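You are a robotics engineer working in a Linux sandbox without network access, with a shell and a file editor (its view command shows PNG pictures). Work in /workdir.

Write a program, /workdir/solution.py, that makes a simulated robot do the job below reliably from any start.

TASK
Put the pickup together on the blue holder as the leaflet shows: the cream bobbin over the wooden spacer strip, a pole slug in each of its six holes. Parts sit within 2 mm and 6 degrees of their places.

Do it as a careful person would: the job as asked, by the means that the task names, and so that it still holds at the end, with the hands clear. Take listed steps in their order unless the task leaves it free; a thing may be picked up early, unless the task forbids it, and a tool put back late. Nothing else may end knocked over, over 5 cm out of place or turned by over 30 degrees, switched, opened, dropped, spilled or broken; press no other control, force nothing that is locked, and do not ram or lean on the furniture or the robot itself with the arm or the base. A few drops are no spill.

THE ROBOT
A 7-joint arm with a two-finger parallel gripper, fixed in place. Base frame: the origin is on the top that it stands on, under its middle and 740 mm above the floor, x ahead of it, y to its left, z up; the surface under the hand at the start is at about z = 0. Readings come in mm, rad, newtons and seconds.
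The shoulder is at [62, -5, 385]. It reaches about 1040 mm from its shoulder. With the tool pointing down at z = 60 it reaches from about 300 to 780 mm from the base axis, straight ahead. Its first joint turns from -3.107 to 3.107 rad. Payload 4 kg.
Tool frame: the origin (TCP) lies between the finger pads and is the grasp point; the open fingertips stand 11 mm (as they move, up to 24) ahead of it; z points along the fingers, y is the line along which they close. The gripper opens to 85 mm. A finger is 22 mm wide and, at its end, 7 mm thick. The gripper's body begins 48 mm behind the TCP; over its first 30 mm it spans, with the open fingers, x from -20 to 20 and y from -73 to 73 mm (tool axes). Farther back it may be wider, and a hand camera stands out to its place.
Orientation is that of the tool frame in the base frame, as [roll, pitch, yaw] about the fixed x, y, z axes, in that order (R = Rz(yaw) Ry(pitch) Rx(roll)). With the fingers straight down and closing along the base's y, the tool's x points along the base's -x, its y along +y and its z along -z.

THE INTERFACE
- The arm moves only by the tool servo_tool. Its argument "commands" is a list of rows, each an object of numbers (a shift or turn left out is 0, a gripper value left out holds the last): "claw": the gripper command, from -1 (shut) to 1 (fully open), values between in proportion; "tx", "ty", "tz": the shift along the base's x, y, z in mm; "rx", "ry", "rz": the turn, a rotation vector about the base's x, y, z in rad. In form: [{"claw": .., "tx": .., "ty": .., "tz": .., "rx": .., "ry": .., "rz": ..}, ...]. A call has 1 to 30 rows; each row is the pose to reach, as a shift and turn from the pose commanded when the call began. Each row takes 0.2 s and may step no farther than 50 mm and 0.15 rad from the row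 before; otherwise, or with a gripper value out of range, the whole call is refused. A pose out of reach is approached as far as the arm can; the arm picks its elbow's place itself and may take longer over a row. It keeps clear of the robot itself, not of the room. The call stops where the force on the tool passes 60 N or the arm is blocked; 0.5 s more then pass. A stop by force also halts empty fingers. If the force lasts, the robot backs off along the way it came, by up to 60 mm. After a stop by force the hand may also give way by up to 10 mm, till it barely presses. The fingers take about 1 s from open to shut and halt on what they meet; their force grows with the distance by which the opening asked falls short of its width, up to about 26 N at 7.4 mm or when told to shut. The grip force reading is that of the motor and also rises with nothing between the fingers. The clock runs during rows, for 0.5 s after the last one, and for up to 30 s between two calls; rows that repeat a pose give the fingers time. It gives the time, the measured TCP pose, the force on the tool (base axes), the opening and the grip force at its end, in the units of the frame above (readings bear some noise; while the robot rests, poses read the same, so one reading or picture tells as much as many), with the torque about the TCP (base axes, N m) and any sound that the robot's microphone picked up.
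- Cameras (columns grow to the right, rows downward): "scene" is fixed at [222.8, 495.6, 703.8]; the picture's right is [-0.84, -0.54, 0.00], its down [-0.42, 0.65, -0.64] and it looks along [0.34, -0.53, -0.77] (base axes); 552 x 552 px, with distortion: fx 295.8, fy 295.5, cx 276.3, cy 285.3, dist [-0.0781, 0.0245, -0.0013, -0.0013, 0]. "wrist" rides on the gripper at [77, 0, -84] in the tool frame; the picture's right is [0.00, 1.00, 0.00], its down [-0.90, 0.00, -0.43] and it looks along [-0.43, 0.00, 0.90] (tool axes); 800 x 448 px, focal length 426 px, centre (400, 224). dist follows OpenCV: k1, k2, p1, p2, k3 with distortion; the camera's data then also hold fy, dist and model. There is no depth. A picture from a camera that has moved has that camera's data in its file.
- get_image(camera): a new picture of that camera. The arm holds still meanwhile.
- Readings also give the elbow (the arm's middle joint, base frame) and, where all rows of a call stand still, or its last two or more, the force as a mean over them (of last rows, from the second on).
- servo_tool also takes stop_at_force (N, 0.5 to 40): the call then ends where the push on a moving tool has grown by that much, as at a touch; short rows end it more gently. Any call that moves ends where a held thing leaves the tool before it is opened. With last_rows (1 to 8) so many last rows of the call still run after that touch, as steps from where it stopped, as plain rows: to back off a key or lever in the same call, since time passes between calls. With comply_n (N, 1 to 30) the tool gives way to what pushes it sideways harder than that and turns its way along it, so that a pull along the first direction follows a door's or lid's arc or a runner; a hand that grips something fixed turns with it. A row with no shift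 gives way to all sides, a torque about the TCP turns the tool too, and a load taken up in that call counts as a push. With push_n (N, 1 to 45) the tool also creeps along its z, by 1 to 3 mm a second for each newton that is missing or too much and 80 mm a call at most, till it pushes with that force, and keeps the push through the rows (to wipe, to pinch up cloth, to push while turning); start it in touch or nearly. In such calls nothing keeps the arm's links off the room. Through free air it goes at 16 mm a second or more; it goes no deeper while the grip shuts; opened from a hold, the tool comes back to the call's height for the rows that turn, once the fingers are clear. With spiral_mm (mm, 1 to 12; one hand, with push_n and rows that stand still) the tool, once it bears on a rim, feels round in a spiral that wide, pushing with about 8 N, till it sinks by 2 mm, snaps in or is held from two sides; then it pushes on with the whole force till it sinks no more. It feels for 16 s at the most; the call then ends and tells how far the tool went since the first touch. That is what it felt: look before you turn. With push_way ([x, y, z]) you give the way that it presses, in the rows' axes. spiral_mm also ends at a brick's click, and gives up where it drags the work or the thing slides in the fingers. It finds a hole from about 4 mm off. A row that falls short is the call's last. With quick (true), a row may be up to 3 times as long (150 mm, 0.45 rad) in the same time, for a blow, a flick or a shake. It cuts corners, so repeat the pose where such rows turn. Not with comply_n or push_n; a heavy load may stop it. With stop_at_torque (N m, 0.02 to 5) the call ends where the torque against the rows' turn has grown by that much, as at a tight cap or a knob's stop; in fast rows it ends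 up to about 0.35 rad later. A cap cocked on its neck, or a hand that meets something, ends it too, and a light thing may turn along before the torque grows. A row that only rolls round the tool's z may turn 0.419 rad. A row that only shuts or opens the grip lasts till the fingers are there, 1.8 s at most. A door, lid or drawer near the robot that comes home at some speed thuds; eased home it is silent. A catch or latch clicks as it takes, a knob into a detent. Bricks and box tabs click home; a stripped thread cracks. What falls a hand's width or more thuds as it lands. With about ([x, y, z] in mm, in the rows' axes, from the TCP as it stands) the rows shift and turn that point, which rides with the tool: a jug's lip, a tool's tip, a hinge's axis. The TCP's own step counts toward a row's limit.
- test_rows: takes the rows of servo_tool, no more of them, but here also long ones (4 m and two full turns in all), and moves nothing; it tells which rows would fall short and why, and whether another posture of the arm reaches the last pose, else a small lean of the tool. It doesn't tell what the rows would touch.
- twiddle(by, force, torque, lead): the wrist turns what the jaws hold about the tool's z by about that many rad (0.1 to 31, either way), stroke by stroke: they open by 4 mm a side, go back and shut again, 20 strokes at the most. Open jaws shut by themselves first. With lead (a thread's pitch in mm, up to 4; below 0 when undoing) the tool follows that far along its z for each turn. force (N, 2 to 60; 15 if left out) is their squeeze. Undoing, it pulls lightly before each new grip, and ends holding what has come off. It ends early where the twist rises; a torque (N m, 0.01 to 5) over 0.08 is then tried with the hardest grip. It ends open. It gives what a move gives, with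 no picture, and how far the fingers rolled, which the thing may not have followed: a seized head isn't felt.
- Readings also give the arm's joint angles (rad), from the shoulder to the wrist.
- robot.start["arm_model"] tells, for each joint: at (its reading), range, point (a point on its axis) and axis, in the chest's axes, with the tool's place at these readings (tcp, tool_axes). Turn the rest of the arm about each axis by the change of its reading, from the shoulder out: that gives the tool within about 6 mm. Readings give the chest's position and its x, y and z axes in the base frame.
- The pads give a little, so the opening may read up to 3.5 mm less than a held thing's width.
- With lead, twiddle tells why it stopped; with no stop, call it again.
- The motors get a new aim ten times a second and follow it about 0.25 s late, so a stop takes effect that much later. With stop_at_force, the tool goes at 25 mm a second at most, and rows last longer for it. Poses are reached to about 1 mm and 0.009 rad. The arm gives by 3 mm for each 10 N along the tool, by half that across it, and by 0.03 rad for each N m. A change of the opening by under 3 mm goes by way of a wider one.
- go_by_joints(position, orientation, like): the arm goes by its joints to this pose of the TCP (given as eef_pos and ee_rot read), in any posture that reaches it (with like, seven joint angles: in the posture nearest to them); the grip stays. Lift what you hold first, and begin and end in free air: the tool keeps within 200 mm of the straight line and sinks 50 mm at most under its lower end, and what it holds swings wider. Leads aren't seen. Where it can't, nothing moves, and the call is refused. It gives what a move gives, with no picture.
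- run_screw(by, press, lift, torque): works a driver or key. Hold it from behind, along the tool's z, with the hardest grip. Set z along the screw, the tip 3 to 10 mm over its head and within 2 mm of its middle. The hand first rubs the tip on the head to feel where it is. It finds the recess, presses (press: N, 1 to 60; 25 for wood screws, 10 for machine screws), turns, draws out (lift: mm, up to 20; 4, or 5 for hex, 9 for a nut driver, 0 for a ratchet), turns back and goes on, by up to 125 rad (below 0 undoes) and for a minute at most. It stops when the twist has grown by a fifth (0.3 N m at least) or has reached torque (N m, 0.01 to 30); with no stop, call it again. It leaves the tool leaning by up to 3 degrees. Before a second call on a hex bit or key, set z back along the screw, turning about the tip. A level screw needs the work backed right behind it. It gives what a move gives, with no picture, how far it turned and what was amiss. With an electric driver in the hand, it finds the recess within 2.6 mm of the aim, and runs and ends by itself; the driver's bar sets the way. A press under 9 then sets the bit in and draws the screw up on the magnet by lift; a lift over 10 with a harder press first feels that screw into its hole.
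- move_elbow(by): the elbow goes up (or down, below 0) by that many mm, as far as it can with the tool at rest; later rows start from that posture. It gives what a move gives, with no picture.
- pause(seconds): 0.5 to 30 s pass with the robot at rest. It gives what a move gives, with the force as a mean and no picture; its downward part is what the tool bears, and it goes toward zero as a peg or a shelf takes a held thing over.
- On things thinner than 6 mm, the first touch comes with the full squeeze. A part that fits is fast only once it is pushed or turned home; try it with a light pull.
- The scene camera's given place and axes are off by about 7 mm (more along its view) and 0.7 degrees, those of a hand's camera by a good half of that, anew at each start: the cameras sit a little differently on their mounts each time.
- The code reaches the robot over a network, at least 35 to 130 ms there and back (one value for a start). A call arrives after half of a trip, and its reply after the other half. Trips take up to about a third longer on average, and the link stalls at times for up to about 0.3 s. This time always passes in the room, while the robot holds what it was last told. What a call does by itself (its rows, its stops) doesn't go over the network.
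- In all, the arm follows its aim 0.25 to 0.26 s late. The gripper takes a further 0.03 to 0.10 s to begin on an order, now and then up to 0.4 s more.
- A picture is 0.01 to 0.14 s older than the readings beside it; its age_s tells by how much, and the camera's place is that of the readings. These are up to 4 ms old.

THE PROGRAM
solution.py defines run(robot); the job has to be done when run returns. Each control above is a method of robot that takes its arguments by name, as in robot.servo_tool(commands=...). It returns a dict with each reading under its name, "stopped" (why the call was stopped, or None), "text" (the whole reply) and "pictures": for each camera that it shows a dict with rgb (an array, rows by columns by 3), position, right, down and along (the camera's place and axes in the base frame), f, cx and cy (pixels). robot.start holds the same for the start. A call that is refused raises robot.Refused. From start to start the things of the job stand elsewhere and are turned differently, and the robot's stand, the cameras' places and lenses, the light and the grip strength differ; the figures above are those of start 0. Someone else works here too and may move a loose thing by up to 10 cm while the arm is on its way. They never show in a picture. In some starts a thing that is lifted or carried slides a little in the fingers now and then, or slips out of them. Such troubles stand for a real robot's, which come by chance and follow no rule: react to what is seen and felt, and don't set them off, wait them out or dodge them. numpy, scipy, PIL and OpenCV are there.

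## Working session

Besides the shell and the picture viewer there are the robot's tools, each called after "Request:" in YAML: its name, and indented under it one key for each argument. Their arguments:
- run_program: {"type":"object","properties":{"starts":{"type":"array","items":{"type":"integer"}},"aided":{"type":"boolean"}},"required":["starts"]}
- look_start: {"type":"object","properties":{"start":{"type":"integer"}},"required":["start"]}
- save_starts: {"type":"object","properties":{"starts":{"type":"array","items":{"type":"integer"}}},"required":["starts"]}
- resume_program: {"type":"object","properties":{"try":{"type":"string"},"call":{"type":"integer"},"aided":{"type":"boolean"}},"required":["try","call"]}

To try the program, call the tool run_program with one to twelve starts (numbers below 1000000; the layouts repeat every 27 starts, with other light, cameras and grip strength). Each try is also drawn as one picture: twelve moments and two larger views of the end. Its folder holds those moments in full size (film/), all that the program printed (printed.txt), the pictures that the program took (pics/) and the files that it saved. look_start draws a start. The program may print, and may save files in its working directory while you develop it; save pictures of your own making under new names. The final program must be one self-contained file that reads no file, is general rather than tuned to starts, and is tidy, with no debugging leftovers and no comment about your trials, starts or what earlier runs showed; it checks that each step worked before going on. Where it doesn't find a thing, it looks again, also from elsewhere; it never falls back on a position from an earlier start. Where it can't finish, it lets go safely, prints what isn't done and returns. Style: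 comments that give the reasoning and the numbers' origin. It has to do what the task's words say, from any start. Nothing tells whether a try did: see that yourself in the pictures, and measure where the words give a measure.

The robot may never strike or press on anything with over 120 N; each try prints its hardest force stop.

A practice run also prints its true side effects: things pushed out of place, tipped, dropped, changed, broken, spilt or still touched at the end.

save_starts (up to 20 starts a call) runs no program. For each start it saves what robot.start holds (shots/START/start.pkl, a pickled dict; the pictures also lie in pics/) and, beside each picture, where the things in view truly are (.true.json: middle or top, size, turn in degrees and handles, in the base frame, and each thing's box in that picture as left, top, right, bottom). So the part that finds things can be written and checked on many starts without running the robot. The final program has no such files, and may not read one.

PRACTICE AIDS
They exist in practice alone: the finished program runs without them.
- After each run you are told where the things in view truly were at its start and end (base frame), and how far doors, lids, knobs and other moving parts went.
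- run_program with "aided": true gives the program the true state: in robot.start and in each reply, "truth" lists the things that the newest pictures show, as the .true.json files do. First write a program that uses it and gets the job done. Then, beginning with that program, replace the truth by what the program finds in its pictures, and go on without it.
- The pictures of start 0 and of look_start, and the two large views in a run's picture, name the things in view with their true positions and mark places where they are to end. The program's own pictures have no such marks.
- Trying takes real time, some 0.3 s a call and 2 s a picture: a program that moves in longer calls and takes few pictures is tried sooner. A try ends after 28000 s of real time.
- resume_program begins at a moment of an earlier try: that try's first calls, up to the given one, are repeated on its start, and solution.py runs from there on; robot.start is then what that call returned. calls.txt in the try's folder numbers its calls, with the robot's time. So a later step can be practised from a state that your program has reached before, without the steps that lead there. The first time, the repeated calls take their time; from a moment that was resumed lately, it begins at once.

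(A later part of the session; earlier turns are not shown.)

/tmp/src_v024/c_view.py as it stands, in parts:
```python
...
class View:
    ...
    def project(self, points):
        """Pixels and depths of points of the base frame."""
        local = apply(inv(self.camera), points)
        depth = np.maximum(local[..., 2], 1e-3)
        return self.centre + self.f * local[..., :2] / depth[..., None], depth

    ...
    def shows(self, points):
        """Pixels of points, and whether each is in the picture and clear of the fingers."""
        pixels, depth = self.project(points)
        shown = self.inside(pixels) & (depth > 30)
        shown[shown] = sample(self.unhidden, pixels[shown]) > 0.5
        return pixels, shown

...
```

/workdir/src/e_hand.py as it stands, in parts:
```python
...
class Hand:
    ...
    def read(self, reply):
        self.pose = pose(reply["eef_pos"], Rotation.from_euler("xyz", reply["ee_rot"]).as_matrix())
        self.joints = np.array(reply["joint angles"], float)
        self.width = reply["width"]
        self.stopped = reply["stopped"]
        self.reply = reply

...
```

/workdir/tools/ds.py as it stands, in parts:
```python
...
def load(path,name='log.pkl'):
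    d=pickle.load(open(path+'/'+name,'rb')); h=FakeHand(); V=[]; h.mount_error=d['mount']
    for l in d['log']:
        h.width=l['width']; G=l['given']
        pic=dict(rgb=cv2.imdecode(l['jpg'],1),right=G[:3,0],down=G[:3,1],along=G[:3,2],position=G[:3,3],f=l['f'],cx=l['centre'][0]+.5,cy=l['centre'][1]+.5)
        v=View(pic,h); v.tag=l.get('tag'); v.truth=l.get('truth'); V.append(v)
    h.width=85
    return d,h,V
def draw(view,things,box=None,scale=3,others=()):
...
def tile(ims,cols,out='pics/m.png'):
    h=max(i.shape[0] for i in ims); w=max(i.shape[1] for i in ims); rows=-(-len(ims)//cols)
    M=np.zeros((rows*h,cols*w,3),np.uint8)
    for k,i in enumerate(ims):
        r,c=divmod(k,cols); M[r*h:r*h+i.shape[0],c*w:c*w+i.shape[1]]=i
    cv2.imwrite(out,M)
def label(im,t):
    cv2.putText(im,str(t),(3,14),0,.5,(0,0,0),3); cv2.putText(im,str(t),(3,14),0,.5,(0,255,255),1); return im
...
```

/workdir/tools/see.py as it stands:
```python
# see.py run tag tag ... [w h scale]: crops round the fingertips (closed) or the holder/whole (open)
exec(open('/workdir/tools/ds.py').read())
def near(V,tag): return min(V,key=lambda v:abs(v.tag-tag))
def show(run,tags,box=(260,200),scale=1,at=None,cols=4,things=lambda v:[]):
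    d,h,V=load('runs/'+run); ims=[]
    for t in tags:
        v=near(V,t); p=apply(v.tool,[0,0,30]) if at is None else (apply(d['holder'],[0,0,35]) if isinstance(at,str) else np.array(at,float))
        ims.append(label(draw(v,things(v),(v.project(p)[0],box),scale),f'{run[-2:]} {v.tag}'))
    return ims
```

Request:
run_program:
  starts: [0,6,7,10,11,21,23,26,4]
  aided: true

```text
start 0: the program ran to its end; ended at 474 s after 482 calls; force stops 0; side effects: none; picture: runs/025_start0/film.png
truly, at the start (base frame, mm): pickup baseplate middle [710.0, -7.0, 16.0], turned 159.0 degrees; bar magnet middle [580.0, 135.0, 2.0], turned 120.0 degrees; spacer strip middle [665.0, -197.0, 19.0], turned 135.0 degrees; black bobbin middle [480.0, -43.0, 15.0], turned -39.0 degrees; cream bobbin middle [449.0, 193.0, 6.0], turned -160.0 degrees; pole slug middle [513.0, -144.0, 7.0], turned 8.0 degrees; pole slug middle [557.0, -227.0, 7.0], turned -1.0 degrees; pole slug middle [483.0, 106.0, 16.0], turned 43.0 degrees; pole slug middle [560.0, 106.0, 16.0], turned 96.0 degrees; pole slug middle [626.0, 25.0, 16.0], turned 41.0 degrees; pole slug middle [710.0, -85.0, 16.0], turned -55.0 degrees; pickup holder middle [612.0, -53.0, 20.0], turned 135.0 degrees; knob box middle [463.0, -109.0, 11.0], turned 131.0 degrees; pickup parts board middle [612.0, -53.0, 9.0], turned 135.0 degrees; tailpiece middle [502.0, -233.0, 7.0], turned 132.0 degrees; string box middle [408.0, -165.0, 9.0], turned 138.0 degrees
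truly, at the end (base frame, mm): pickup baseplate middle [612.0, -53.0, 36.0], turned 135.0 degrees; black bobbin middle [619.0, -47.0, 45.0], turned -45.0 degrees; cream bobbin middle [605.0, -61.0, 44.0], turned 135.0 degrees; pole slug middle [600.0, -57.0, 45.0], turned -1.0 degrees; pole slug middle [594.0, -50.0, 45.0], turned -3.0 degrees; pole slug middle [608.0, -64.0, 45.0], turned -30.0 degrees; pole slug middle [587.0, -43.0, 45.0], turned -1.0 degrees; pole slug middle [615.0, -72.0, 45.0], turned -89.0 degrees; knob box middle [463.0, -109.0, 11.0], turned 131.0 degrees; pickup holder middle [612.0, -53.0, 20.0], turned 135.0 degrees; pickup parts board middle [612.0, -53.0, 9.0], turned 135.0 degrees; string box middle [408.0, -165.0, 9.0], turned 138.0 degrees; tailpiece middle [502.0, -233.0, 7.0], turned 132.0 degrees; green mailer left inner wall middle [333.0, -85.0, 2.0], turned to -0.0 degrees (shut 90.0, open 0.0); green mailer left front ear middle [334.0, 27.0, 2.0], turned to -0.0 degrees (shut 90.0, open 0.0); green mailer left wall top middle [310.0, -62.0, 2.0], turned to -0.0 degrees (shut 90.0, open 0.0)
truly, parts that move: green mailer left front ear turns from 90 (shut) to 0 (open) degrees: -0 at the start, -0 to -0 on the way, -0 at the end; green mailer left inner wall turns from 90 (shut) to 0 (open) degrees: -0 at the start, -0 to -0 on the way, -0 at the end; green mailer left wall top turns from 90 (shut) to 0 (open) degrees: -0 at the start, -0 to -0 on the way, -0 at the end; green mailer left outer wall turns from 90 (shut) to 0 (open) degrees: -0 at the start, -0 to -0 on the way, -0 at the end; green mailer left back ear turns from 90 (shut) to 0 (open) degrees: 0 at the start, 0 to 0 on the way, 0 at the end; green mailer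 front wall turns from 90 (shut) to 0 (open) degrees: 0 at the start, 0 to 0 on the way, 0 at the end; green mailer back wall turns from 90 (shut) to 0 (open) degrees: -0 at the start, -0 to -0 on the way, -0 at the end; green mailer right front ear turns from 90 (shut) to 0 (open) degrees: -0 at the start, -0 to -0 on the way, -0 at the end
DONE 688 cpu 40

start 6: the program ran to its end; ended at 563 s after 499 calls; force stops 0; side effects: none; picture: runs/025_start6/film.png
truly, at the start (base frame, mm): pickup baseplate middle [636.0, 464.0, 20.0], turned -19.0 degrees; bar magnet middle [660.0, 342.0, 11.0], turned 84.0 degrees; spacer strip middle [610.0, 331.0, 19.0], turned -180.0 degrees; black bobbin middle [198.0, 425.0, 6.0], turned -80.0 degrees; cream bobbin middle [541.0, 249.0, 6.0], turned -23.0 degrees; pole slug middle [549.0, 455.0, 16.0], turned 64.0 degrees; pole slug middle [521.0, 480.0, 16.0], turned 53.0 degrees; pole slug middle [512.0, 443.0, 16.0], turned 128.0 degrees; pole slug middle [400.0, 346.0, 16.0], turned -130.0 degrees; pole slug middle [504.0, 296.0, 7.0], turned 26.0 degrees; pole slug middle [317.0, 338.0, 16.0], turned -101.0 degrees; green mailer left front ear middle [217.0, 256.0, 2.0], turned to -0.0 degrees (shut 90.0, open 0.0); green mailer front wall middle [100.0, 257.0, 2.0], turned to 0.0 degrees (shut 90.0, open 0.0); green mailer right front ear middle [-17.0, 256.0, 2.0], turned to -0.0 degrees (shut 90.0, open 0.0); green mailer left outer wall middle [229.0, 175.0, 2.0], turned to -0.0 degrees (shut 90.0, open 0.0); green mailer middle [100.0, 175.0, 2.0], turned 180.0 degrees
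truly, at the end (base frame, mm): pickup baseplate middle [469.0, 395.0, 36.0], turned 180.0 degrees; black bobbin middle [470.0, 405.0, 45.0], turned 180.0 degrees; cream bobbin middle [470.0, 385.0, 44.0], turned 0.0 degrees; pole slug middle [455.0, 385.0, 45.0], turned 13.0 degrees; pole slug middle [475.0, 385.0, 45.0], turned -163.0 degrees; pole slug middle [445.0, 385.0, 45.0], turned -82.0 degrees; pole slug middle [465.0, 385.0, 45.0], turned -126.0 degrees; knob box middle [405.0, 250.0, 11.0], turned 176.0 degrees; pickup holder middle [470.0, 395.0, 20.0], turned 180.0 degrees; pickup parts board middle [470.0, 395.0, 9.0], turned 180.0 degrees; string box middle [405.0, 172.0, 9.0], turned -177.0 degrees; tailpiece middle [520.0, 190.0, 7.0], turned 177.0 degrees; green mailer left inner wall middle [296.0, 175.0, 2.0], turned to -0.0 degrees (shut 90.0, open 0.0); green mailer left front ear middle [217.0, 256.0, 2.0], turned to -0.0 degrees (shut 90.0, open 0.0); green mailer left wall top middle [263.0, 175.0, 2.0], turned to -0.0 degrees (shut 90.0, open 0.0); pick tin middle [405.0, 96.0, 9.0], turned 178.0 degrees
truly, parts that move: green mailer left front ear turns from 90 (shut) to 0 (open) degrees: -0 at the start, -0 to -0 on the way, -0 at the end; green mailer front wall turns from 90 (shut) to 0 (open) degrees: 0 at the start, 0 to 0 on the way, 0 at the end; green mailer right front ear turns from 90 (shut) to 0 (open) degrees: -0 at the start, -0 to -0 on the way, -0 at the end; green mailer left outer wall turns from 90 (shut) to 0 (open) degrees: -0 at the start, -0 to -0 on the way, -0 at the end; green mailer left inner wall turns from 90 (shut) to 0 (open) degrees: -0 at the start, -0 to -0 on the way, -0 at the end; green mailer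 left wall top turns from 90 (shut) to 0 (open) degrees: -0 at the start, -0 to -0 on the way, -0 at the end; green mailer left back ear turns from 90 (shut) to 0 (open) degrees: 0 at the start, 0 to 0 on the way, 0 at the end; green mailer back wall turns from 90 (shut) to 0 (open) degrees: -0 at the start, -0 to -0 on the way, -0 at the end
DONE 756 cpu 55

start 7: the program ran to its end; ended at 1405 s after 1125 calls; force stops 0; side effects: none; picture: runs/025_start7/film.png
truly, at the start (base frame, mm): pickup baseplate middle [568.0, 406.0, 20.0], turned 88.0 degrees; bar magnet middle [491.0, 502.0, 8.0], turned 121.0 degrees; spacer strip middle [610.0, 331.0, 19.0], turned 180.0 degrees; black bobbin middle [520.0, 230.0, 6.0], turned 135.0 degrees; cream bobbin middle [332.0, 512.0, 6.0], turned -9.0 degrees; pole slug middle [534.0, 342.0, 16.0], turned -88.0 degrees; pole slug middle [481.0, 349.0, 16.0], turned -113.0 degrees; pole slug middle [452.0, 316.0, 16.0], turned 91.0 degrees; tailpiece middle [503.0, 160.0, 7.0], turned 164.0 degrees; string box middle [405.0, 172.0, 9.0], turned -177.0 degrees; knob box middle [405.0, 250.0, 11.0], turned 176.0 degrees; thumbwheel middle [510.0, 60.0, 25.0], turned 180.0 degrees; saddle bridge middle [583.0, 190.0, 7.0], turned -177.0 degrees; pick tin middle [405.0, 96.0, 9.0], turned 178.0 degrees; dome knob middle [583.0, 90.0, 9.0], turned -180.0 degrees; thumbwheel middle [510.0, 20.0, 25.0], turned 180.0 degrees
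truly, at the end (base frame, mm): pickup baseplate middle [470.0, 389.0, 38.0], turned 180.0 degrees; bar magnet middle [470.0, 387.0, 38.0], turned 0.0 degrees; spacer strip middle [470.0, 380.0, 33.0], turned 0.0 degrees; black bobbin middle [470.0, 392.0, 50.0], turned 180.0 degrees; cream bobbin middle [470.0, 375.0, 39.0], turned 0.0 degrees; pole slug middle [456.0, 375.0, 40.0], turned 140.0 degrees; pole slug middle [465.0, 375.0, 40.0], turned -108.0 degrees; pole slug middle [485.0, 375.0, 40.0], turned -168.0 degrees; pole slug middle [481.0, 349.0, 16.0], turned -113.0 degrees; pole slug middle [475.0, 375.0, 40.0], turned 40.0 degrees; knob box middle [405.0, 250.0, 11.0], turned 176.0 degrees; pickup holder middle [470.0, 395.0, 20.0], turned -180.0 degrees; pickup parts board middle [470.0, 395.0, 9.0], turned 180.0 degrees; string box middle [405.0, 172.0, 9.0], turned -177.0 degrees; green mailer left inner wall middle [296.0, 175.0, 2.0], turned to -0.0 degrees (shut 90.0, open 0.0); green mailer left front ear middle [217.0, 256.0, 2.0], turned to -0.0 degrees (shut 90.0, open 0.0)
truly, parts that move: green mailer left front ear turns from 90 (shut) to 0 (open) degrees: -0 at the start, -0 to -0 on the way, -0 at the end; green mailer left inner wall turns from 90 (shut) to 0 (open) degrees: -0 at the start, -0 to -0 on the way, -0 at the end; green mailer left wall top turns from 90 (shut) to 0 (open) degrees: -0 at the start, -0 to -0 on the way, -0 at the end; green mailer left outer wall turns from 90 (shut) to 0 (open) degrees: -0 at the start, -0 to -0 on the way, -0 at the end; green mailer front wall turns from 90 (shut) to 0 (open) degrees: 0 at the start, 0 to 0 on the way, 0 at the end; green mailer left back ear turns from 90 (shut) to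 0 (open) degrees: 0 at the start, 0 to 0 on the way, 0 at the end; green mailer back wall turns from 90 (shut) to 0 (open) degrees: -0 at the start, -0 to -0 on the way, -0 at the end; green mailer right front ear turns from 90 (shut) to 0 (open) degrees: -0 at the start, -0 to -0 on the way, -0 at the end
magnet: the fingers didn't get it
magnet: it slipped out of the fingers
magnet: the fingers have no room at it
magnet: the fingers have no room at it
magnet: the fingers have no room at it
magnet: the fingers have no room at it
magnet: the fingers have no room at it
magnet: the fingers didn't get it
pole slug: it isn't under the fingers
pole slug: it wasn't found
pole slug: it isn't under the fingers
pole slug: it wasn't found
pole slug: the cream bobbin isn't seen where it was
pole slug: the cream bobbin isn't seen where it was
pole slug: the cream bobbin isn't seen where it was
pole slug: the cream bobbin isn't seen where it was
pole slug: the cream bobbin isn't seen where it was
Traceback (most recent call last):
  File "solution.py", line 2152, in run
    job.build(); print('DONE',round(time.time()-t),'cpu',round(time.process_time()))
    ~~~~~~~~~^^
  File "solution.py", line 2195, in build
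    _build(job)
    ~~~~~~^^^^^
  File "solution.py", line 2107, in build
    self.fit_in(SLUG, cream, pose([x, 0, 0]))
    ~~~~~~~~~~~^^^^^^^^^^^^^^^^^^^^^^^^^^^^^^
  File "solution.py", line 2066, in fit_in
    raise Setback(f"the {kind.name} couldn't be put in")
<run_path>.Setback: the pole slug couldn't be put in

start 10: the program ran to its end; ended at 434 s after 377 calls; force stops 0; side effects: none; picture: runs/025_start10/film.png
truly, at the start (base frame, mm): pickup baseplate middle [654.0, 455.0, 20.0], turned 158.0 degrees; bar magnet middle [396.0, 363.0, 11.0], turned 4.0 degrees; spacer strip middle [660.0, 331.0, 19.0], turned -180.0 degrees; black bobbin middle [450.0, 479.0, 15.0], turned -72.0 degrees; cream bobbin middle [254.0, 432.0, 6.0], turned -84.0 degrees; pole slug middle [663.0, 253.0, 7.0], turned 41.0 degrees; pole slug middle [643.0, 403.0, 16.0], turned -48.0 degrees; pole slug middle [564.0, 472.0, 16.0], turned 50.0 degrees; pole slug middle [638.0, 312.0, 16.0], turned -109.0 degrees; pole slug middle [425.0, 337.0, 16.0], turned 68.0 degrees; knob box middle [455.0, 250.0, 11.0], turned 176.0 degrees; string box middle [455.0, 172.0, 9.0], turned -177.0 degrees; tailpiece middle [570.0, 190.0, 7.0], turned 177.0 degrees; pickup holder middle [520.0, 395.0, 20.0], turned -180.0 degrees; pick tin middle [455.0, 96.0, 9.0], turned 178.0 degrees; pickup parts board middle [520.0, 395.0, 9.0], turned -180.0 degrees
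truly, at the end (base frame, mm): pickup baseplate middle [521.0, 395.0, 36.0], turned 180.0 degrees; bar magnet middle [505.0, 397.0, 44.0], turned 11.0 degrees; spacer strip middle [521.0, 385.0, 37.0], turned 0.0 degrees; black bobbin middle [450.0, 478.0, 15.0], turned -69.0 degrees; cream bobbin middle [254.0, 432.0, 6.0], turned -84.0 degrees; pole slug middle [387.0, 260.0, 7.0], turned -40.0 degrees; pole slug middle [425.0, 337.0, 16.0], turned 68.0 degrees; pickup holder middle [520.0, 395.0, 20.0], turned 180.0 degrees; pickup parts board middle [520.0, 395.0, 9.0], turned 180.0 degrees; knob box middle [455.0, 250.0, 11.0], turned 176.0 degrees; green mailer left front ear middle [267.0, 256.0, 2.0], turned to -0.0 degrees (shut 90.0, open 0.0); string box middle [455.0, 172.0, 9.0], turned -177.0 degrees; tailpiece middle [570.0, 190.0, 7.0], turned 177.0 degrees; green mailer left inner wall middle [346.0, 175.0, 2.0], turned to -0.0 degrees (shut 90.0, open 0.0); green mailer left wall top middle [313.0, 175.0, 2.0], turned to -0.0 degrees (shut 90.0, open 0.0); green mailer left outer wall middle [279.0, 175.0, 2.0], turned to -0.0 degrees (shut 90.0, open 0.0)
truly, parts that move: green mailer left inner wall turns from 90 (shut) to 0 (open) degrees: -0 at the start, -0 to -0 on the way, -0 at the end; green mailer left front ear turns from 90 (shut) to 0 (open) degrees: -0 at the start, -0 to -0 on the way, -0 at the end; green mailer left wall top turns from 90 (shut) to 0 (open) degrees: -0 at the start, -0 to -0 on the way, -0 at the end; green mailer left outer wall turns from 90 (shut) to 0 (open) degrees: -0 at the start, -0 to -0 on the way, -0 at the end; green mailer left back ear turns from 90 (shut) to 0 (open) degrees: 0 at the start, 0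 to 0 on the way, 0 at the end; green mailer front wall turns from 90 (shut) to 0 (open) degrees: 0 at the start, 0 to 0 on the way, 0 at the end; green mailer back wall turns from 90 (shut) to 0 (open) degrees: -0 at the start, -0 to -0 on the way, -0 at the end; green mailer right front ear turns from 90 (shut) to 0 (open) degrees: -0 at the start, -0 to -0 on the way, -0 at the end
magnet: stopped in row 4: the held thing left the tool; the commanded pose is now the measured one
magnet: the fingers met something beside it
magnet: the fingers have no room at it
magnet: the fingers have no room at it
magnet: the fingers have no room at it
magnet: the fingers have no room at it
magnet: the fingers have no room at it
magnet: the fingers have no room at it
magnet: the fingers didn't get it
magnet: it isn't under the fingers
magnet: it isn't under the fingers
Traceback (most recent call last):
  File "solution.py", line 2152, in run
    job.build(); print('DONE',round(time.time()-t),'cpu',round(time.process_time()))
    ~~~~~~~~~^^
  File "solution.py", line 2195, in build
    _build(job)
    ~~~~~~^^^^^
  File "solution.py", line 2103, in build
    self.fit_in(MAGNET, plate, pose([0, slot, PLATE_TOP]))
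    ~~~~~~~~~~~^^^^^^^^^^^^^^^^^^^^^^^^^^^^^^^^^^^^^^^^^^^
  File "solution.py", line 2066, in fit_in
    raise Setback(f"the {kind.name} couldn't be put in")
<run_path>.Setback: the magnet couldn't be put in

start 11: the program ran to its end; ended at 469 s after 431 calls; force stops 0; side effects: pu slug2 is still touched; picture: runs/025_start11/film.png
truly, at the start (base frame, mm): pickup baseplate middle [617.0, 403.0, 20.0], turned -89.0 degrees; bar magnet middle [306.0, 267.0, 2.0], turned 96.0 degrees; spacer strip middle [610.0, 331.0, 19.0], turned 180.0 degrees; black bobbin middle [188.0, 456.0, 6.0], turned -140.0 degrees; cream bobbin middle [477.0, 467.0, 15.0], turned 36.0 degrees; pole slug middle [603.0, 256.0, 7.0], turned 124.0 degrees; pole slug middle [470.0, 247.0, 7.0], turned 42.0 degrees; thumbwheel middle [510.0, 20.0, 25.0], turned 180.0 degrees; switch tip middle [510.0, -20.0, 23.0], turned -180.0 degrees; thumbwheel middle [510.0, 60.0, 25.0], turned 180.0 degrees; dome knob middle [583.0, 32.0, 9.0], turned -180.0 degrees; dome knob middle [583.0, -26.0, 9.0], turned -180.0 degrees; thumbwheel block middle [510.0, 20.0, 15.0], turned -180.0 degrees; dome knob middle [583.0, 90.0, 9.0], turned -180.0 degrees; pick tin middle [405.0, 96.0, 9.0], turned 178.0 degrees; tailpiece middle [520.0, 190.0, 7.0], turned 177.0 degrees
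truly, at the end (base frame, mm): pickup baseplate middle [470.0, 395.0, 36.0], turned -180.0 degrees; black bobbin middle [471.0, 406.0, 45.0], turned -180.0 degrees; cream bobbin middle [471.0, 386.0, 45.0], turned 0.0 degrees; pole slug middle [239.0, 453.0, 19.0], turned 91.0 degrees; green mailer left front ear middle [217.0, 256.0, 2.0], turned to -0.0 degrees (shut 90.0, open 0.0); green mailer front wall middle [100.0, 257.0, 2.0], turned to 0.0 degrees (shut 90.0, open 0.0); pickup parts board middle [470.0, 395.0, 9.0], turned -180.0 degrees; pickup holder middle [470.0, 395.0, 20.0], turned -180.0 degrees; knob box middle [405.0, 250.0, 11.0], turned 176.0 degrees; green mailer left outer wall middle [229.0, 175.0, 2.0], turned to -0.0 degrees (shut 90.0, open 0.0); green mailer left wall top middle [263.0, 175.0, 2.0], turned to -0.0 degrees (shut 90.0, open 0.0); green mailer left inner wall middle [296.0, 175.0, 2.0], turned to -0.0 degrees (shut 90.0, open 0.0); green mailer middle [100.0, 175.0, 2.0], turned 180.0 degrees; green mailer right front ear middle [-17.0, 256.0, 2.0], turned to -0.0 degrees (shut 90.0, open 0.0); string box middle [405.0, 172.0, 9.0], turned -177.0 degrees; green mailer left back ear middle [217.0, 94.0, 2.0], turned to 0.0 degrees (shut 90.0, open 0.0)
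truly, parts that move: green mailer left inner wall turns from 90 (shut) to 0 (open) degrees: -0 at the start, -0 to -0 on the way, -0 at the end; green mailer left front ear turns from 90 (shut) to 0 (open) degrees: -0 at the start, -0 to -0 on the way, -0 at the end; green mailer left wall top turns from 90 (shut) to 0 (open) degrees: -0 at the start, -0 to -0 on the way, -0 at the end; green mailer left outer wall turns from 90 (shut) to 0 (open) degrees: -0 at the start, -0 to -0 on the way, -0 at the end; green mailer left back ear turns from 90 (shut) to 0 (open) degrees: 0 at the start, 0 to 0 on the way, 0 at the end; green mailer front wall turns from 90 (shut) to 0 (open) degrees: 0 at the start, 0 to 0 on the way, 0 at the end; green mailer back wall turns from 90 (shut) to 0 (open) degrees: -0 at the start, -0 to -0 on the way, -0 at the end; green mailer right front ear turns from 90 (shut) to 0 (open) degrees: -0 at the start, -0 to -0 on the way, -0 at the end
e 796, in travel
    if not poses or hand.follow(poses):
                    ~~~~~~~~~~~^^^^^^^
  File "solution.py", line 536, in follow
    self.read(self.robot.servo_tool(commands=self.rows(ahead)))
              ~~~~~~~~~~~~~~~~~~~~~^^^^^^^^^^^^^^^^^^^^^^^^^^^
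  File "solution.py", line 2122, in call
    g=s.note(f(**a))
             ~^^^^^
    return self._answer()
           ~~~~~~~~~~~~^^
Refused: row 11 steps farther than a row can; nothing moved

start 21: the program ran to its end; ended at 765 s after 557 calls; force stops 0; side effects: none; picture: runs/025_start21/film.png
truly, at the start (base frame, mm): pickup baseplate middle [748.0, -137.0, 20.0], turned 50.0 degrees; bar magnet middle [535.0, -153.0, 2.0], turned -104.0 degrees; spacer strip middle [665.0, -197.0, 19.0], turned 135.0 degrees; black bobbin middle [495.0, -32.0, 15.0], turned -66.0 degrees; cream bobbin middle [646.0, 8.0, 15.0], turned -37.0 degrees; pole slug middle [684.0, -29.0, 16.0], turned -81.0 degrees; pole slug middle [483.0, 125.0, 2.0], turned -144.0 degrees; pole slug middle [497.0, 196.0, 7.0], turned -144.0 degrees; pole slug middle [536.0, -79.0, 16.0], turned -61.0 degrees; pickup holder middle [612.0, -53.0, 20.0], turned 135.0 degrees; pickup parts board middle [612.0, -53.0, 9.0], turned 135.0 degrees; knob box middle [463.0, -109.0, 11.0], turned 131.0 degrees; green mailer left front ear middle [334.0, 27.0, 2.0], turned to -0.0 degrees (shut 90.0, open 0.0); string box middle [408.0, -165.0, 9.0], turned 138.0 degrees; green mailer left inner wall middle [333.0, -85.0, 2.0], turned to -0.0 degrees (shut 90.0, open 0.0); green mailer left wall top middle [310.0, -62.0, 2.0], turned to -0.0 degrees (shut 90.0, open 0.0)
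truly, at the end (base frame, mm): pickup baseplate middle [748.0, -137.0, 20.0], turned 50.0 degrees; bar magnet middle [535.0, -153.0, 2.0], turned -104.0 degrees; spacer strip middle [665.0, -197.0, 19.0], turned 135.0 degrees; black bobbin middle [495.0, -32.0, 15.0], turned -66.0 degrees; cream bobbin middle [646.0, 8.0, 15.0], turned -37.0 degrees; pole slug middle [579.0, -100.0, 11.0], turned -76.0 degrees; pole slug middle [536.0, -79.0, 16.0], turned -61.0 degrees; saddle bridge middle [547.0, -278.0, 7.0], turned 138.0 degrees; tailpiece middle [502.0, -233.0, 7.0], turned 132.0 degrees; pickup holder middle [612.0, -53.0, 20.0], turned 135.0 degrees; pickup parts board middle [612.0, -53.0, 9.0], turned 135.0 degrees; knob box middle [463.0, -109.0, 11.0], turned 131.0 degrees; string box middle [408.0, -165.0, 9.0], turned 138.0 degrees; pick tin middle [354.0, -218.0, 9.0], turned 133.0 degrees; thumbwheel block middle [375.0, -346.0, 15.0], turned 135.0 degrees; green mailer left inner wall middle [333.0, -85.0, 2.0], turned to -0.0 degrees (shut 90.0, open 0.0)
truly, parts that move: green mailer left front ear turns from 90 (shut) to 0 (open) degrees: -0 at the start, -0 to -0 on the way, -0 at the end; green mailer left inner wall turns from 90 (shut) to 0 (open) degrees: -0 at the start, -0 to -0 on the way, -0 at the end; green mailer left wall top turns from 90 (shut) to 0 (open) degrees: -0 at the start, -0 to -0 on the way, -0 at the end; green mailer left outer wall turns from 90 (shut) to 0 (open) degrees: -0 at the start, -0 to -0 on the way, -0 at the end; green mailer left back ear turns from 90 (shut) to 0 (open) degrees: 0 at the start, 0 to 0 on the way, 0 at the end; green mailer front wall turns from 90 (shut) to 0 (open) degrees: 0 at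 the start, 0 to 0 on the way, 0 at the end; green mailer back wall turns from 90 (shut) to 0 (open) degrees: -0 at the start, -0 to -0 on the way, -0 at the end; green mailer right front ear turns from 90 (shut) to 0 (open) degrees: -0 at the start, -0 to -0 on the way, -0 at the end
slug: stopped in row 12: the held thing left the tool; the commanded pose is now the measured one
DONE 922 cpu 105

start 23: the program ran to its end; ended at 172 s after 154 calls; force stops 0; side effects: none; picture: runs/025_start23/film.png
truly, at the start (base frame, mm): pickup baseplate middle [765.0, -87.0, 16.0], turned -175.0 degrees; bar magnet middle [590.0, -209.0, 2.0], turned -33.0 degrees; spacer strip middle [665.0, -197.0, 19.0], turned 135.0 degrees; black bobbin middle [446.0, 21.0, 15.0], turned 78.0 degrees; cream bobbin middle [382.0, 138.0, 6.0], turned -84.0 degrees; pole slug middle [702.0, 35.0, 7.0], turned -155.0 degrees; pole slug middle [681.0, 23.0, 7.0], turned -22.0 degrees; pole slug middle [632.0, 74.0, 2.0], turned -77.0 degrees; pole slug middle [702.0, -278.0, 7.0], turned 19.0 degrees; pole slug middle [654.0, 43.0, 7.0], turned -14.0 degrees; pole slug middle [704.0, -35.0, 16.0], turned 130.0 degrees; thumbwheel middle [403.0, -318.0, 25.0], turned 135.0 degrees; thumbwheel middle [375.0, -346.0, 25.0], turned 135.0 degrees; dome knob middle [476.0, -349.0, 9.0], turned 135.0 degrees; switch tip middle [346.0, -375.0, 23.0], turned 135.0 degrees; thumbwheel block middle [375.0, -346.0, 15.0], turned 135.0 degrees
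truly, at the end (base frame, mm): bar magnet middle [590.0, -209.0, 2.0], turned -33.0 degrees; black bobbin middle [446.0, 21.0, 15.0], turned 78.0 degrees; cream bobbin middle [382.0, 138.0, 6.0], turned -84.0 degrees; pole slug middle [632.0, 74.0, 2.0], turned -77.0 degrees; pole slug middle [654.0, 43.0, 7.0], turned -14.0 degrees; pickup parts board middle [612.0, -53.0, 9.0], turned 135.0 degrees; pickup holder middle [612.0, -53.0, 20.0], turned 135.0 degrees; knob box middle [463.0, -110.0, 11.0], turned 131.0 degrees; green mailer left front ear middle [334.0, 27.0, 2.0], turned to -0.0 degrees (shut 90.0, open 0.0); green mailer left inner wall middle [333.0, -85.0, 2.0], turned to -0.0 degrees (shut 90.0, open 0.0); green mailer left wall top middle [310.0, -62.0, 2.0], turned to -0.0 degrees (shut 90.0, open 0.0); string box middle [408.0, -165.0, 9.0], turned 138.0 degrees; green mailer left outer wall middle [286.0, -38.0, 2.0], turned to -0.0 degrees (shut 90.0, open 0.0); green mailer front wall middle [252.0, 111.0, 2.0], turned to 0.0 degrees (shut 90.0, open 0.0); tailpiece middle [502.0, -233.0, 7.0], turned 132.0 degrees; green mailer middle [194.0, 53.0, 2.0], turned 135.0 degrees
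truly, parts that move: green mailer left front ear turns from 90 (shut) to 0 (open) degrees: -0 at the start, -0 to -0 on the way, -0 at the end; green mailer left inner wall turns from 90 (shut) to 0 (open) degrees: -0 at the start, -0 to -0 on the way, -0 at the end; green mailer left wall top turns from 90 (shut) to 0 (open) degrees: -0 at the start, -0 to -0 on the way, -0 at the end; green mailer left outer wall turns from 90 (shut) to 0 (open) degrees: -0 at the start, -0 to -0 on the way, -0 at the end; green mailer left back ear turns from 90 (shut) to 0 (open) degrees: 0 at the start, 0 to 0 on the way, 0 at the end; green mailer front wall turns from 90 (shut) to 0 (open) degrees: 0 at the start, 0 to 0 on the way, 0 at the end; green mailer back wall turns from 90 (shut) to 0 (open) degrees: -0 at the start, -0 to -0 on the way, -0 at the end; green mailer right front ear turns from 90 (shut) to 0 (open) degrees: -0 at the start, -0 to -0 on the way, -0 at the end
DONE 265 cpu 32

start 26: the program ran to its end; ended at 276 s after 193 calls; force stops 0; side effects: none; picture: runs/025_start26/film.png
truly, at the start (base frame, mm): pickup baseplate middle [742.0, -120.0, 20.0], turned 135.0 degrees; bar magnet middle [589.0, 94.0, 11.0], turned -62.0 degrees; spacer strip middle [665.0, -197.0, 19.0], turned 135.0 degrees; black bobbin middle [576.0, -224.0, 6.0], turned -151.0 degrees; cream bobbin middle [465.0, 153.0, 6.0], turned 65.0 degrees; pole slug middle [552.0, 168.0, 7.0], turned -49.0 degrees; pole slug middle [603.0, -162.0, 16.0], turned -31.0 degrees; pole slug middle [813.0, -90.0, 7.0], turned 136.0 degrees; pole slug middle [770.0, -73.0, 2.0], turned -45.0 degrees; pickup holder middle [612.0, -53.0, 20.0], turned 135.0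 degrees; knob box middle [463.0, -110.0, 11.0], turned 131.0 degrees; pickup parts board middle [612.0, -53.0, 9.0], turned 135.0 degrees; string box middle [408.0, -165.0, 9.0], turned 138.0 degrees; tailpiece middle [502.0, -233.0, 7.0], turned 132.0 degrees; saddle bridge middle [547.0, -278.0, 7.0], turned 138.0 degrees; green mailer left inner wall middle [333.0, -85.0, 2.0], turned to -0.0 degrees (shut 90.0, open 0.0)
truly, at the end (base frame, mm): pickup baseplate middle [742.0, -120.0, 20.0], turned 135.0 degrees; bar magnet middle [589.0, 94.0, 11.0], turned -62.0 degrees; spacer strip middle [665.0, -197.0, 19.0], turned 135.0 degrees; black bobbin middle [576.0, -224.0, 6.0], turned -151.0 degrees; cream bobbin middle [465.0, 153.0, 6.0], turned 65.0 degrees; pole slug middle [813.0, -90.0, 7.0], turned 136.0 degrees; pole slug middle [770.0, -73.0, 2.0], turned -45.0 degrees; pickup holder middle [612.0, -53.0, 20.0], turned 135.0 degrees; pickup parts board middle [612.0, -53.0, 9.0], turned 135.0 degrees; knob box middle [463.0, -110.0, 11.0], turned 131.0 degrees; tailpiece middle [502.0, -233.0, 7.0], turned 132.0 degrees; saddle bridge middle [547.0, -278.0, 7.0], turned 138.0 degrees; string box middle [408.0, -165.0, 9.0], turned 138.0 degrees; green mailer left front ear middle [334.0, 27.0, 2.0], turned to -0.0 degrees (shut 90.0, open 0.0); green mailer left inner wall middle [333.0, -85.0, 2.0], turned to -0.0 degrees (shut 90.0, open 0.0); green mailer left wall top middle [310.0, -62.0, 2.0], turned to -0.0 degrees (shut 90.0, open 0.0)
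truly, parts that move: green mailer left inner wall turns from 90 (shut) to 0 (open) degrees: -0 at the start, -0 to -0 on the way, -0 at the end; green mailer left front ear turns from 90 (shut) to 0 (open) degrees: -0 at the start, -0 to -0 on the way, -0 at the end; green mailer left wall top turns from 90 (shut) to 0 (open) degrees: -0 at the start, -0 to -0 on the way, -0 at the end; green mailer left outer wall turns from 90 (shut) to 0 (open) degrees: -0 at the start, -0 to -0 on the way, -0 at the end; green mailer left back ear turns from 90 (shut) to 0 (open) degrees: 0 at the start, 0 to 0 on the way, 0 at the end; green mailer front wall turns from 90 (shut) to 0 (open) degrees: 0 at the start, 0 to 0 on the way, 0 at the end; green mailer back wall turns from 90 (shut) to 0 (open) degrees: -0 at the start, -0 to -0 on the way, -0 at the end; green mailer right front ear turns from 90 (shut) to 0 (open) degrees: -0 at the start, -0 to -0 on the way, -0 at the end
DONE 367 cpu 59

start 4: the program ran to its end; ended at 350 s after 272 calls; force stops 0; side effects: none; picture: runs/025_start4/film.png
truly, at the start (base frame, mm): pickup baseplate middle [484.0, -71.0, 11.0], turned 140.0 degrees; bar magnet middle [579.0, -61.0, 16.0], turned -34.0 degrees; spacer strip middle [524.0, -56.0, 19.0], turned 135.0 degrees; black bobbin middle [203.0, 111.0, 8.0], turned -132.0 degrees; cream bobbin middle [619.0, -11.0, 15.0], turned -152.0 degrees; pole slug middle [327.0, 326.0, 7.0], turned -22.0 degrees; pole slug middle [619.0, 97.0, 7.0], turned 42.0 degrees; pole slug middle [332.0, 90.0, 2.0], turned 138.0 degrees; pole slug middle [577.0, 26.0, 16.0], turned -167.0 degrees; pole slug middle [506.0, 162.0, 16.0], turned 80.0 degrees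; pole slug middle [475.0, 247.0, 7.0], turned -134.0 degrees; pickup holder middle [470.0, 89.0, 20.0], turned 135.0 degrees; pickup parts board middle [470.0, 89.0, 9.0], turned 135.0 degrees; green mailer left front ear middle [150.0, 193.0, 2.0], turned to -0.0 degrees (shut 90.0, open 0.0); green mailer front wall middle [78.0, 286.0, 2.0], turned to 0.0 degrees (shut 90.0, open 0.0)
truly, at the end (base frame, mm): pickup baseplate middle [484.0, -71.0, 11.0], turned 140.0 degrees; bar magnet middle [579.0, -61.0, 16.0], turned -34.0 degrees; spacer strip middle [536.0, 155.0, 10.0], turned -155.0 degrees; black bobbin middle [203.0, 111.0, 8.0], turned -132.0 degrees; cream bobbin middle [619.0, -11.0, 15.0], turned -152.0 degrees; pole slug middle [619.0, 97.0, 7.0], turned 42.0 degrees; pole slug middle [332.0, 90.0, 2.0], turned 138.0 degrees; pole slug middle [506.0, 162.0, 16.0], turned 80.0 degrees; pole slug middle [479.0, -3.0, 11.0], turned -93.0 degrees; pickup holder middle [470.0, 89.0, 20.0], turned 135.0 degrees; pickup parts board middle [470.0, 89.0, 9.0], turned 135.0 degrees; knob box middle [322.0, 32.0, 11.0], turned 131.0 degrees; tailpiece middle [361.0, -92.0, 7.0], turned 132.0 degrees; string box middle [267.0, -23.0, 9.0], turned 138.0 degrees; saddle bridge middle [405.0, -136.0, 7.0], turned 138.0 degrees; pick tin middle [213.0, -77.0, 9.0], turned 133.0 degrees
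truly, parts that move: green mailer left front ear turns from 90 (shut) to 0 (open) degrees: -0 at the start, -0 to -0 on the way, -0 at the end; green mailer front wall turns from 90 (shut) to 0 (open) degrees: 0 at the start, 0 to 0 on the way, 0 at the end; green mailer left inner wall turns from 90 (shut) to 0 (open) degrees: 0 at the start, 0 to 0 on the way, 0 at the end; green mailer left wall top turns from 90 (shut) to 0 (open) degrees: -0 at the start, -0 to -0 on the way, -0 at the end; green mailer left outer wall turns from 90 (shut) to 0 (open) degrees: -0 at the start, -0 to -0 on the way, -0 at the end; green mailer right front ear turns from 90 (shut) to 0 (open) degrees: -0 at the start, -0 to -0 on the way, -0 at the end
slug: it isn't under the fingers
slug: stopped in row 17: the held thing left the tool; the commanded pose is now the measured one
DONE 474 cpu 65
```

```bash
cd /workdir; for s in 21 23 26 4; do echo "#### $s"; grep -v "^  base\|^\[" runs/025_start$s/out.txt | cut -c1-150 | sed 's/pole slug //; s/\[ */[/g; s/  */ /g; s/np.float64//g; s/array//g; s/in hand.*T:/in hand T:/' | grep -v "^== " | awk '{if($0=="  no plan"||$0==" no plan"){n++; if(n>2) next}; print}' | head -120 | grep -v "^ sighted.*tool off.*-[0-9][0-9]*\.[0-9]*\]$^" | awk 'BEGIN{k=0} /sighted/{k++; if(k%2==1) next} {print}' | head -75; done
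```

```text
#### 21
 refit 0.58>0.46 moved [0.6 0.2 0.7] lean 90.0 T:[0.2 0.4 -0.2] tilt 90
 CASE (45, 10)
 no plan
 refit 0.46>0.41 moved [-0.1 0.1 0.3] lean 90.0 T:[0.4 0.2 -0.3] tilt 90
 CASE (52, 10)
 plan cost 7.60 goal 3 at [150. 84.] w 4.8 tip [-6.9 -0. 2.8] lift 0.0 lean 52
 sighted 0.37 [-0.06 0.1 -0.07] tool off [-0.27 -0.07 0.39]
 shut 4.8 [-0.6, 0.5, 0.3]
 grip 4.8 for 4.8
 in hand T:[0.7 -0.2 0.4] tilt 2
 in hand T:[0.9 -0.5 0.4] tilt 3
 put (0, 0) [-0.62 0.75 0.78] True lift 0.0 [-0.1, -0.3, 0.8]
 refit 0.41>0.62 moved [-0.5 -0.7 -0.4] lean 0.0 T:[-0. -0.2 0.6] tilt 0
 STANDS
 plan cost 4.18 goal 3 at [-5. 65.] w 4.8 tip [-6. -0. 2.6] lift 0.0 lean 0
 sighted 0.56 [0.02 -0.05 0. ] tool off [-0.03 0.06 0.65]
 shut 5.2 [-0.2, 1.1, 0.0]
 grip 5.2 for 4.8
 in hand T:[1. 0.2 -0.7] tilt 29
 in hand T:[1. 0. -0.5] tilt 29
 put (0, 0) [0.81 0.16 -1.53] False lift 0.0 [0.2, -0.9, 0.9]
 search 6 [(([581., -105., 11.]), (0.75))]
 refit 0.75>0.65 moved [0.2 0.2 0.4] lean 90.0 T:[-0.3 -0.5 -0.1] tilt 90
 CASE (58, 10)
 plan cost 13.02 goal 3 at [205. 40.] w 4.8 tip [-7.4 0. 3.7] lift 0.0 lean 58
 sighted 0.60 [0.05 -0.08 0.08] tool off [0.16 0.18 0.47]
 shut 4.6 [-0.5, -0.6, 0.1]
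 grip 4.6 for 4.8
 elbow 152 of 303 [1.2 1.4 1.1 2.4 0.4 -0.6 -0.2]
 in hand T:[0.9 -0.3 0.2] tilt 179
 in hand T:[1.5 -0.1 -0.3] tilt 179
 put (0, 0) [0.19 0.3 0.41] True lift 0.0 [0.4, 0.1, 0.9]
 refit 0.65>0.71 moved [-0.6 -0.6 -0.4] lean 0.0 T:[-0.6 0.5 0.6] tilt 180
 STANDS
 plan cost 4.19 goal 3 at [-5. 65.] w 4.8 tip [-6. 0. 2.6] lift 0.0 lean 0
 sighted 0.67 [0.09 0.05 0. ] tool off [-0.36 -0.26 0.36]
 shut 4.4 [0.1, 0.2, -0.6]
 grip 4.4 for 4.8
 in hand T:[0.1 -0.4 0.1] tilt 151
 in hand T:[0.5 -0.4 0.1] tilt 151
 put (0, 0) [0.08 -0.4 -1.45] False lift 0.0 [-1.5, 0.4, 1.9]
 search 6 [(([580., -98., 11.]), (0.76))]
 refit 0.76>0.66 moved [0.1 0. -0.6] lean 90.0 T:[-0.2 -0.3 -0.1] tilt 90
 CASE (52, 8.5)
 plan cost 15.84 goal 3 at [205. 40.] w 4.8 tip [-7. -0. 12.7] lift 0.0 lean 52
 elbow 126 of 276 [-1.3 1.6 -0.9 2.1 -0.1 -0.4 1.7]
 sighted 0.44 [0.04 -0.11 0.05] tool off [-0.37 0.23 -0. ]
 shut 5.0 [0.3, 0.2, -0.4]
 grip 5.0 for 4.8
 in hand T:[1.9 -0.1 -0.1] tilt 2
 in hand T:[1.5 -0.4 0.3] tilt 2
 put (0, 0) [0.01 -0.21 1.14] True lift 0.0 [0.2, -0.1, 1.0]
 refit 0.66>0.67 moved [-0.5 0.5 14.3] lean 0.0 T:[-0.5 -0. 0.6] tilt 0
 STANDS
 plan cost 4.28 goal 3 at [-5. 65.] w 4.8 tip [-6. 0. 4.6] lift 0.0 lean 0
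 sighted 0.71 [-0.08 0.2 0. ] tool off [-0.04 -0.23 0.46]
 shut 4.6 [0.0, -0.8, 1.2]
 grip 4.6 for 4.8
 in hand T:[0.8 0.3 0.4] tilt 28
 in hand T:[0.1 0.2 -0.1] tilt 29
 put (0, 0) [0.02 -0.26 -1.26] False lift 0.0 [-0.4, 0.4, 1.4]
 search 6 [(([383., 37., 3.]), (0.65))]
 refit 0.65>0.20 moved [0.1 -1.2 0.7] lean 90.0 T:[4.7 0.1 4.6] tilt 0
 search 6 [(([395., -39., 6.]), (0.57))]
 refit 0.57>0.56 moved [0.4 0.4 0.4] lean 0.0 T:[-0.5 -0.5 0.3] tilt 0
 STANDS
 plan cost 6.00 goal 3 at [-95. -10.] w 4.8 tip [-0. 0. 4.6] lift 0.0 lean 0
 sighted 0.65 [0. -0.3 0. ] tool off [-0.16 0.26 -0.03]
 shut 4.8 [0.5, -0.6, -0.2]
 grip 4.8 for 4.8
 in hand T:[-0.8 -0.1 -0. ] tilt 29
 in hand T:[-0.3 0.2 -0.1] tilt 28
 put (0, 0) [-0.01 0.06 -1.02] False lift 0.0 [-0.7, -0.3, 0.4]
 search 6 [(([577., -104., 11.]), (0.54))]
 refit 0.54>0.71 moved [-0.2 -0.4 -1.8] lean 90.0 T:[0.2 0. -0.1] tilt 90
#### 23
 refit 0.51>0.72 moved [-0.3 1.2 -0.1] lean 90.0 T:[0.6 0.2 -0.4] tilt 90
 CASE (58, 10)
 no plan
 refit 0.72>0.74 moved [0. -0. -0.1] lean 90.0 T:[0.7 0.2 -0.4] tilt 90
 CASE (52, 8.5)
 no plan
 refit 0.74>0.71 moved [-0. -0.1 0.2] lean 90.0 T:[0.5 0.2 -0.4] tilt 90
 CASE (45, 11.3)
 refit 0.71>0.68 moved [-0. 0.2 -0. ] lean 90.0 T:[0.5 0. -0.4] tilt 90
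 CASE (52, 11.3)
 refit 0.68>0.66 moved [0. -0.1 -0.1] lean 90.0 T:[0.6 0.2 -0.4] tilt 90
 CASE (45, 10)
 refit 0.66>0.75 moved [-0. 0.1 0.1] lean 90.0 T:[0.5 0.1 -0.4] tilt 90
 CASE (52, 10)
 refit 0.75>0.71 moved [0. -0.1 0. ] lean 90.0 T:[0.5 0.2 -0.4] tilt 90
 CASE (58, 10)
 refit 0.71>0.71 moved [0. 0.2 0.1] lean 90.0 T:[0.4 -0. -0.4] tilt 90
 CASE (52, 8.5)
 refit 0.71>0.72 moved [-0. -0.1 0. ] lean 90.0 T:[0.4 0.1 -0.4] tilt 90
 CASE (45, 11.3)
 refit 0.72>0.66 moved [-0. 0. -0.1] lean 90.0 T:[0.5 0. -0.4] tilt 90
 CASE (52, 11.3)
 refit 0.66>0.70 moved [0. -0.2 0.1] lean 90.0 T:[0.3 0.2 -0.4] tilt 90
 CASE (45, 10)
 refit 0.70>0.71 moved [0. 0.1 -0.1] lean 90.0 T:[0.5 0.2 -0.4] tilt 90
 CASE (52, 10)
 refit 0.71>0.67 moved [0. 0.1 0. ] lean 90.0 T:[0.5 0.1 -0.4] tilt 90
 CASE (58, 10)
 refit 0.67>0.73 moved [-0. 0. -0.1] lean 90.0 T:[0.6 0.1 -0.4] tilt 90
 CASE (52, 8.5)
 refit 0.73>0.68 moved [0. 0.2 -0.1] lean 90.0 T:[0.7 -0. -0.4] tilt 90
 CASE (45, 11.3)
 refit 0.68>0.72 moved [-0. -0.3 0.1] lean 90.0 T:[0.5 0.2 -0.4] tilt 90
 CASE (52, 11.3)
DONE 265 cpu 32
#### 26
 refit 0.47>0.00 moved [0.8 -0. 0. ] lean 90.0 T:[-352.2 406. 4.6] tilt 0
 search 0 []
 search 18 [(([770., -74., 3.]), (0.52))]
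 refit 0.52>0.40 moved [0.2 -0.8 0.3] lean 90.0 T:[-0. 0.6 -0.5] tilt 90
 CASE (45, 11.3)
 no plan
 refit 0.40>0.44 moved [0.2 -0.2 0. ] lean 90.0 T:[-0.2 0.7 -0.3] tilt 90
 CASE (52, 11.3)
 no plan
 refit 0.44>0.46 moved [0.9 0. -0.1] lean 90.0 T:[-0.1 0.8 0.6] tilt 90
 CASE (45, 10)
 refit 0.46>0.47 moved [-0.1 0.4 0.4] lean 90.0 T:[-0.2 0.4 0.4] tilt 90
 CASE (52, 10)
 refit 0.47>0.50 moved [0.2 0.4 -0.1] lean 90.0 T:[0. 0.3 0.6] tilt 90
 CASE (58, 10)
 refit 0.50>0.53 moved [1.3 0.1 -0.4] lean 90.0 T:[0.4 0.5 1.9] tilt 90
 CASE (52, 8.5)
 refit 0.53>0.53 moved [-0.8 -0.3 0.2] lean 90.0 T:[0.1 0.6 1.1] tilt 90
 CASE (45, 11.3)
 refit 0.53>0.52 moved [-1.1 -0.2 0.1] lean 90.0 T:[-0.1 0.7 0.1] tilt 90
 CASE (52, 11.3)
 refit 0.52>0.51 moved [0.8 -0.1 0.2] lean 90.0 T:[-0.2 0.5 0.9] tilt 90
 CASE (45, 10)
 refit 0.51>0.46 moved [-1.3 -0.1 -0. ] lean 90.0 T:[-0.4 0.7 -0.4] tilt 90
 CASE (52, 10)
 refit 0.46>0.46 moved [0.4 -0.4 -0.1] lean 90.0 T:[-0.2 0.7 0. ] tilt 90
 CASE (58, 10)
 refit 0.46>0.51 moved [-0. 0.8 0.2] lean 90.0 T:[-0.4 0.6 -0. ] tilt 90
 CASE (52, 8.5)
 refit 0.51>0.44 moved [-0.8 0.8 -0.3] lean 90.0 T:[-0. 0.7 -0.9] tilt 90
 CASE (45, 11.3)
 refit 0.44>0.48 moved [0.4 -0.7 0.1] lean 90.0 T:[0.2 0.3 -0.4] tilt 90
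 CASE (52, 11.3)
 refit 0.48>0.40 moved [-0.2 -0.4 -0.1] lean 90.0 T:[0. 0.6 -0.6] tilt 90
 CASE (45, 10)
 refit 0.40>0.40 moved [1. 1.3 0.7] lean 90.0 T:[-0.3 0. 0.4] tilt 90
 CASE (52, 10)
DONE 367 cpu 59
#### 4
 elbow 143 of 289 [0.7 1.1 1.4 2. -1.1 1.1 -0.8]
 refit 0.42>0.44 moved [-0. -0.1 -0.3] lean 90.0 T:none
 CASE (45, 10)
 no plan
 refit 0.44>0.34 moved [0. 0.3 -0.1] lean 90.0 T:none
 search 6 [(([525., 72., 24.]), (0.47))]
 refit 0.47>0.29 moved [-0.8 0.1 0.2] lean 90.0 T:[-193.1 17.4 -22.8] tilt 90
 search 6 [(([489., 32., 27.]), (0.34))]
 refit 0.34>0.21 moved [2.2 0.3 2.2] lean 90.0 T:none
 search 6 [(([502., -34., 16.]), (0.32))]
 refit 0.32>0.42 moved [0.1 0.4 -1.6] lean 90.0 T:[-170.6 125.1 -13.5] tilt 90
 CASE (52, 10)
 plan cost 9.97 goal 3 at [-20. 85.] w 4.8 tip [-5.2 0. 3.9] lift 0.0 lean 52
slug: it isn't under the fingers
 refit 0.42>0.37 moved [-1.6 0.9 -1.5] lean 90.0 T:none
 CASE (58, 10)
 plan cost 10.01 goal 3 at [-20. 85.] w 4.8 tip [-7.4 -0. 3.7] lift 0.0 lean 58
 sighted 0.38 [0.11 0.54 0.18] tool off [10.64 1.5 -6.48]
 shut 6.6 [-0.1, 0.0, 0.6]
 grip 6.6 for 4.8
 STOP 126 servo_tool stopped in row 17: the held thing left the tool; the commanded pose is now the measured on [413. 4. 44.]
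slug: stopped in row 17: the held thing left the tool; the commanded pose is now the measured one
 search 6 [(([475., 247., 7.]), (0.69))]
 elbow 147 of 274 [1.3 1.2 1.2 1.8 -1.2 1. -2.9]
 refit 0.69>0.60 moved [0.2 0.2 -0.5] lean 0.0 T:[-0.6 -0.2 0.3] tilt 0
 STANDS
 plan cost 4.18 goal 3 at [-65. 65.] w 4.8 tip [-6. -0. 2.6] lift 0.0 lean 0
 sighted 0.39 [-0.28 0.42 0. ] tool off [-0.02 -0.73 -17.83]
 shut 4.9 [-0.1, 0.1, 0.7]
 grip 4.9 for 4.8
 in hand T:[0.2 -0.5 -0.4] tilt 29
 in hand T:[0.2 -0.3 -0.5] tilt 29
 put (0, 0) [-0.04 0.31 -1.39] False lift 0.0 [-1.5, 0.8, 2.2]
 search 6 [(([333., 90., 3.]), (0.69))]
 refit 0.69>0.44 moved [0.5 0.2 -0.4] lean 90.0 T:[-0.2 0.3 -0.6] tilt 90
 CASE (52, 8.5)
 no plan
 refit 0.44>0.45 moved [0.7 -0.1 -0.3] lean 90.0 T:[0.2 0.4 0.1] tilt 90
 CASE (45, 11.3)
 refit 0.45>0.36 moved [-0.5 0.3 -0.3] lean 90.0 T:[0.5 0.5 -0.4] tilt 90
 CASE (52, 11.3)
 refit 0.36>0.42 moved [0. 0.3 -0.1] lean 90.0 T:[0.9 0.4 -0.4] tilt 90
 CASE (45, 10)
 refit 0.42>0.43 moved [-0. 0.6 -0.2] lean 90.0 T:[1.2 0.5 -0.4] tilt 90
 CASE (52, 10)
 refit 0.43>0.44 moved [-0. -0.6 0.3] lean 90.0 T:[0.6 0.6 -0.4] tilt 90
 CASE (58, 10)
 refit 0.44>0.36 moved [0. 0.6 -0.2] lean 90.0 T:[1. 0.5 -0.4] tilt 90
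 CASE (52, 8.5)
 refit 0.36>0.40 moved [0. -0.2 0.3] lean 90.0 T:[0.8 0.3 -0.4] tilt 90
 CASE (45, 11.3)
 refit 0.40>0.42 moved [-0.6 0. 0. ] lean 90.0 T:[0.7 0.4 -1. ] tilt 90
 CASE (52, 11.3)
 refit 0.42>0.38 moved [0.5 0.1 0. ] lean 90.0 T:[0.8 0.3 -0.4] tilt 90
 CASE (45, 10)
 refit 0.38>0.37 moved [0. -0.5 -0. ] lean 90.0 T:[0.8 0.3 -0.4] tilt 90
 CASE (52, 10)
 refit 0.37>0.34 moved [0. -0.2 -0.1] lean 90.0 T:[0.9 0.5 -0.4] tilt 90
 search 6 [(([477., -4., 11.]), (0.61))]
 refit 0.61>0.47 moved [0.4 -0.1 -0.5] lean 90.0 T:[1.2 0.5 0. ] tilt 90
 CASE (58, 10)
DONE 474 cpu 65
```

```bash
cd /workdir; cat > /tmp/a.py <<'E'
exec(open('/workdir/tools/see.py').read())
ims=[]
for run,c,first in (('025_start4',(332,90,2.4),205),('025_start26',(770,-73,2.4),150),('025_start23',(632,74,2.4),100),('025_start21',(483,125,2.4),57),('025_start4',(502,-34,16),90)):
    d,h,V=load('runs/'+run); c=np.array(c,float)
    L=[v for v in V if v.tag>=first and v.shows(c[None])[1][0] and np.linalg.norm(v.eye-c)<300][:6]
    for v in L: ims.append(label(draw(v,[],(v.project(c)[0],(64,52)),3),f"{run[-2:]} {v.tag} {np.linalg.norm(v.eye-c):.0f}"))
    ims+=[ims[-1]*0]*(6-len(L))
tile(ims,6)
E
python3 /tmp/a.py
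```

```text
(no output)
```

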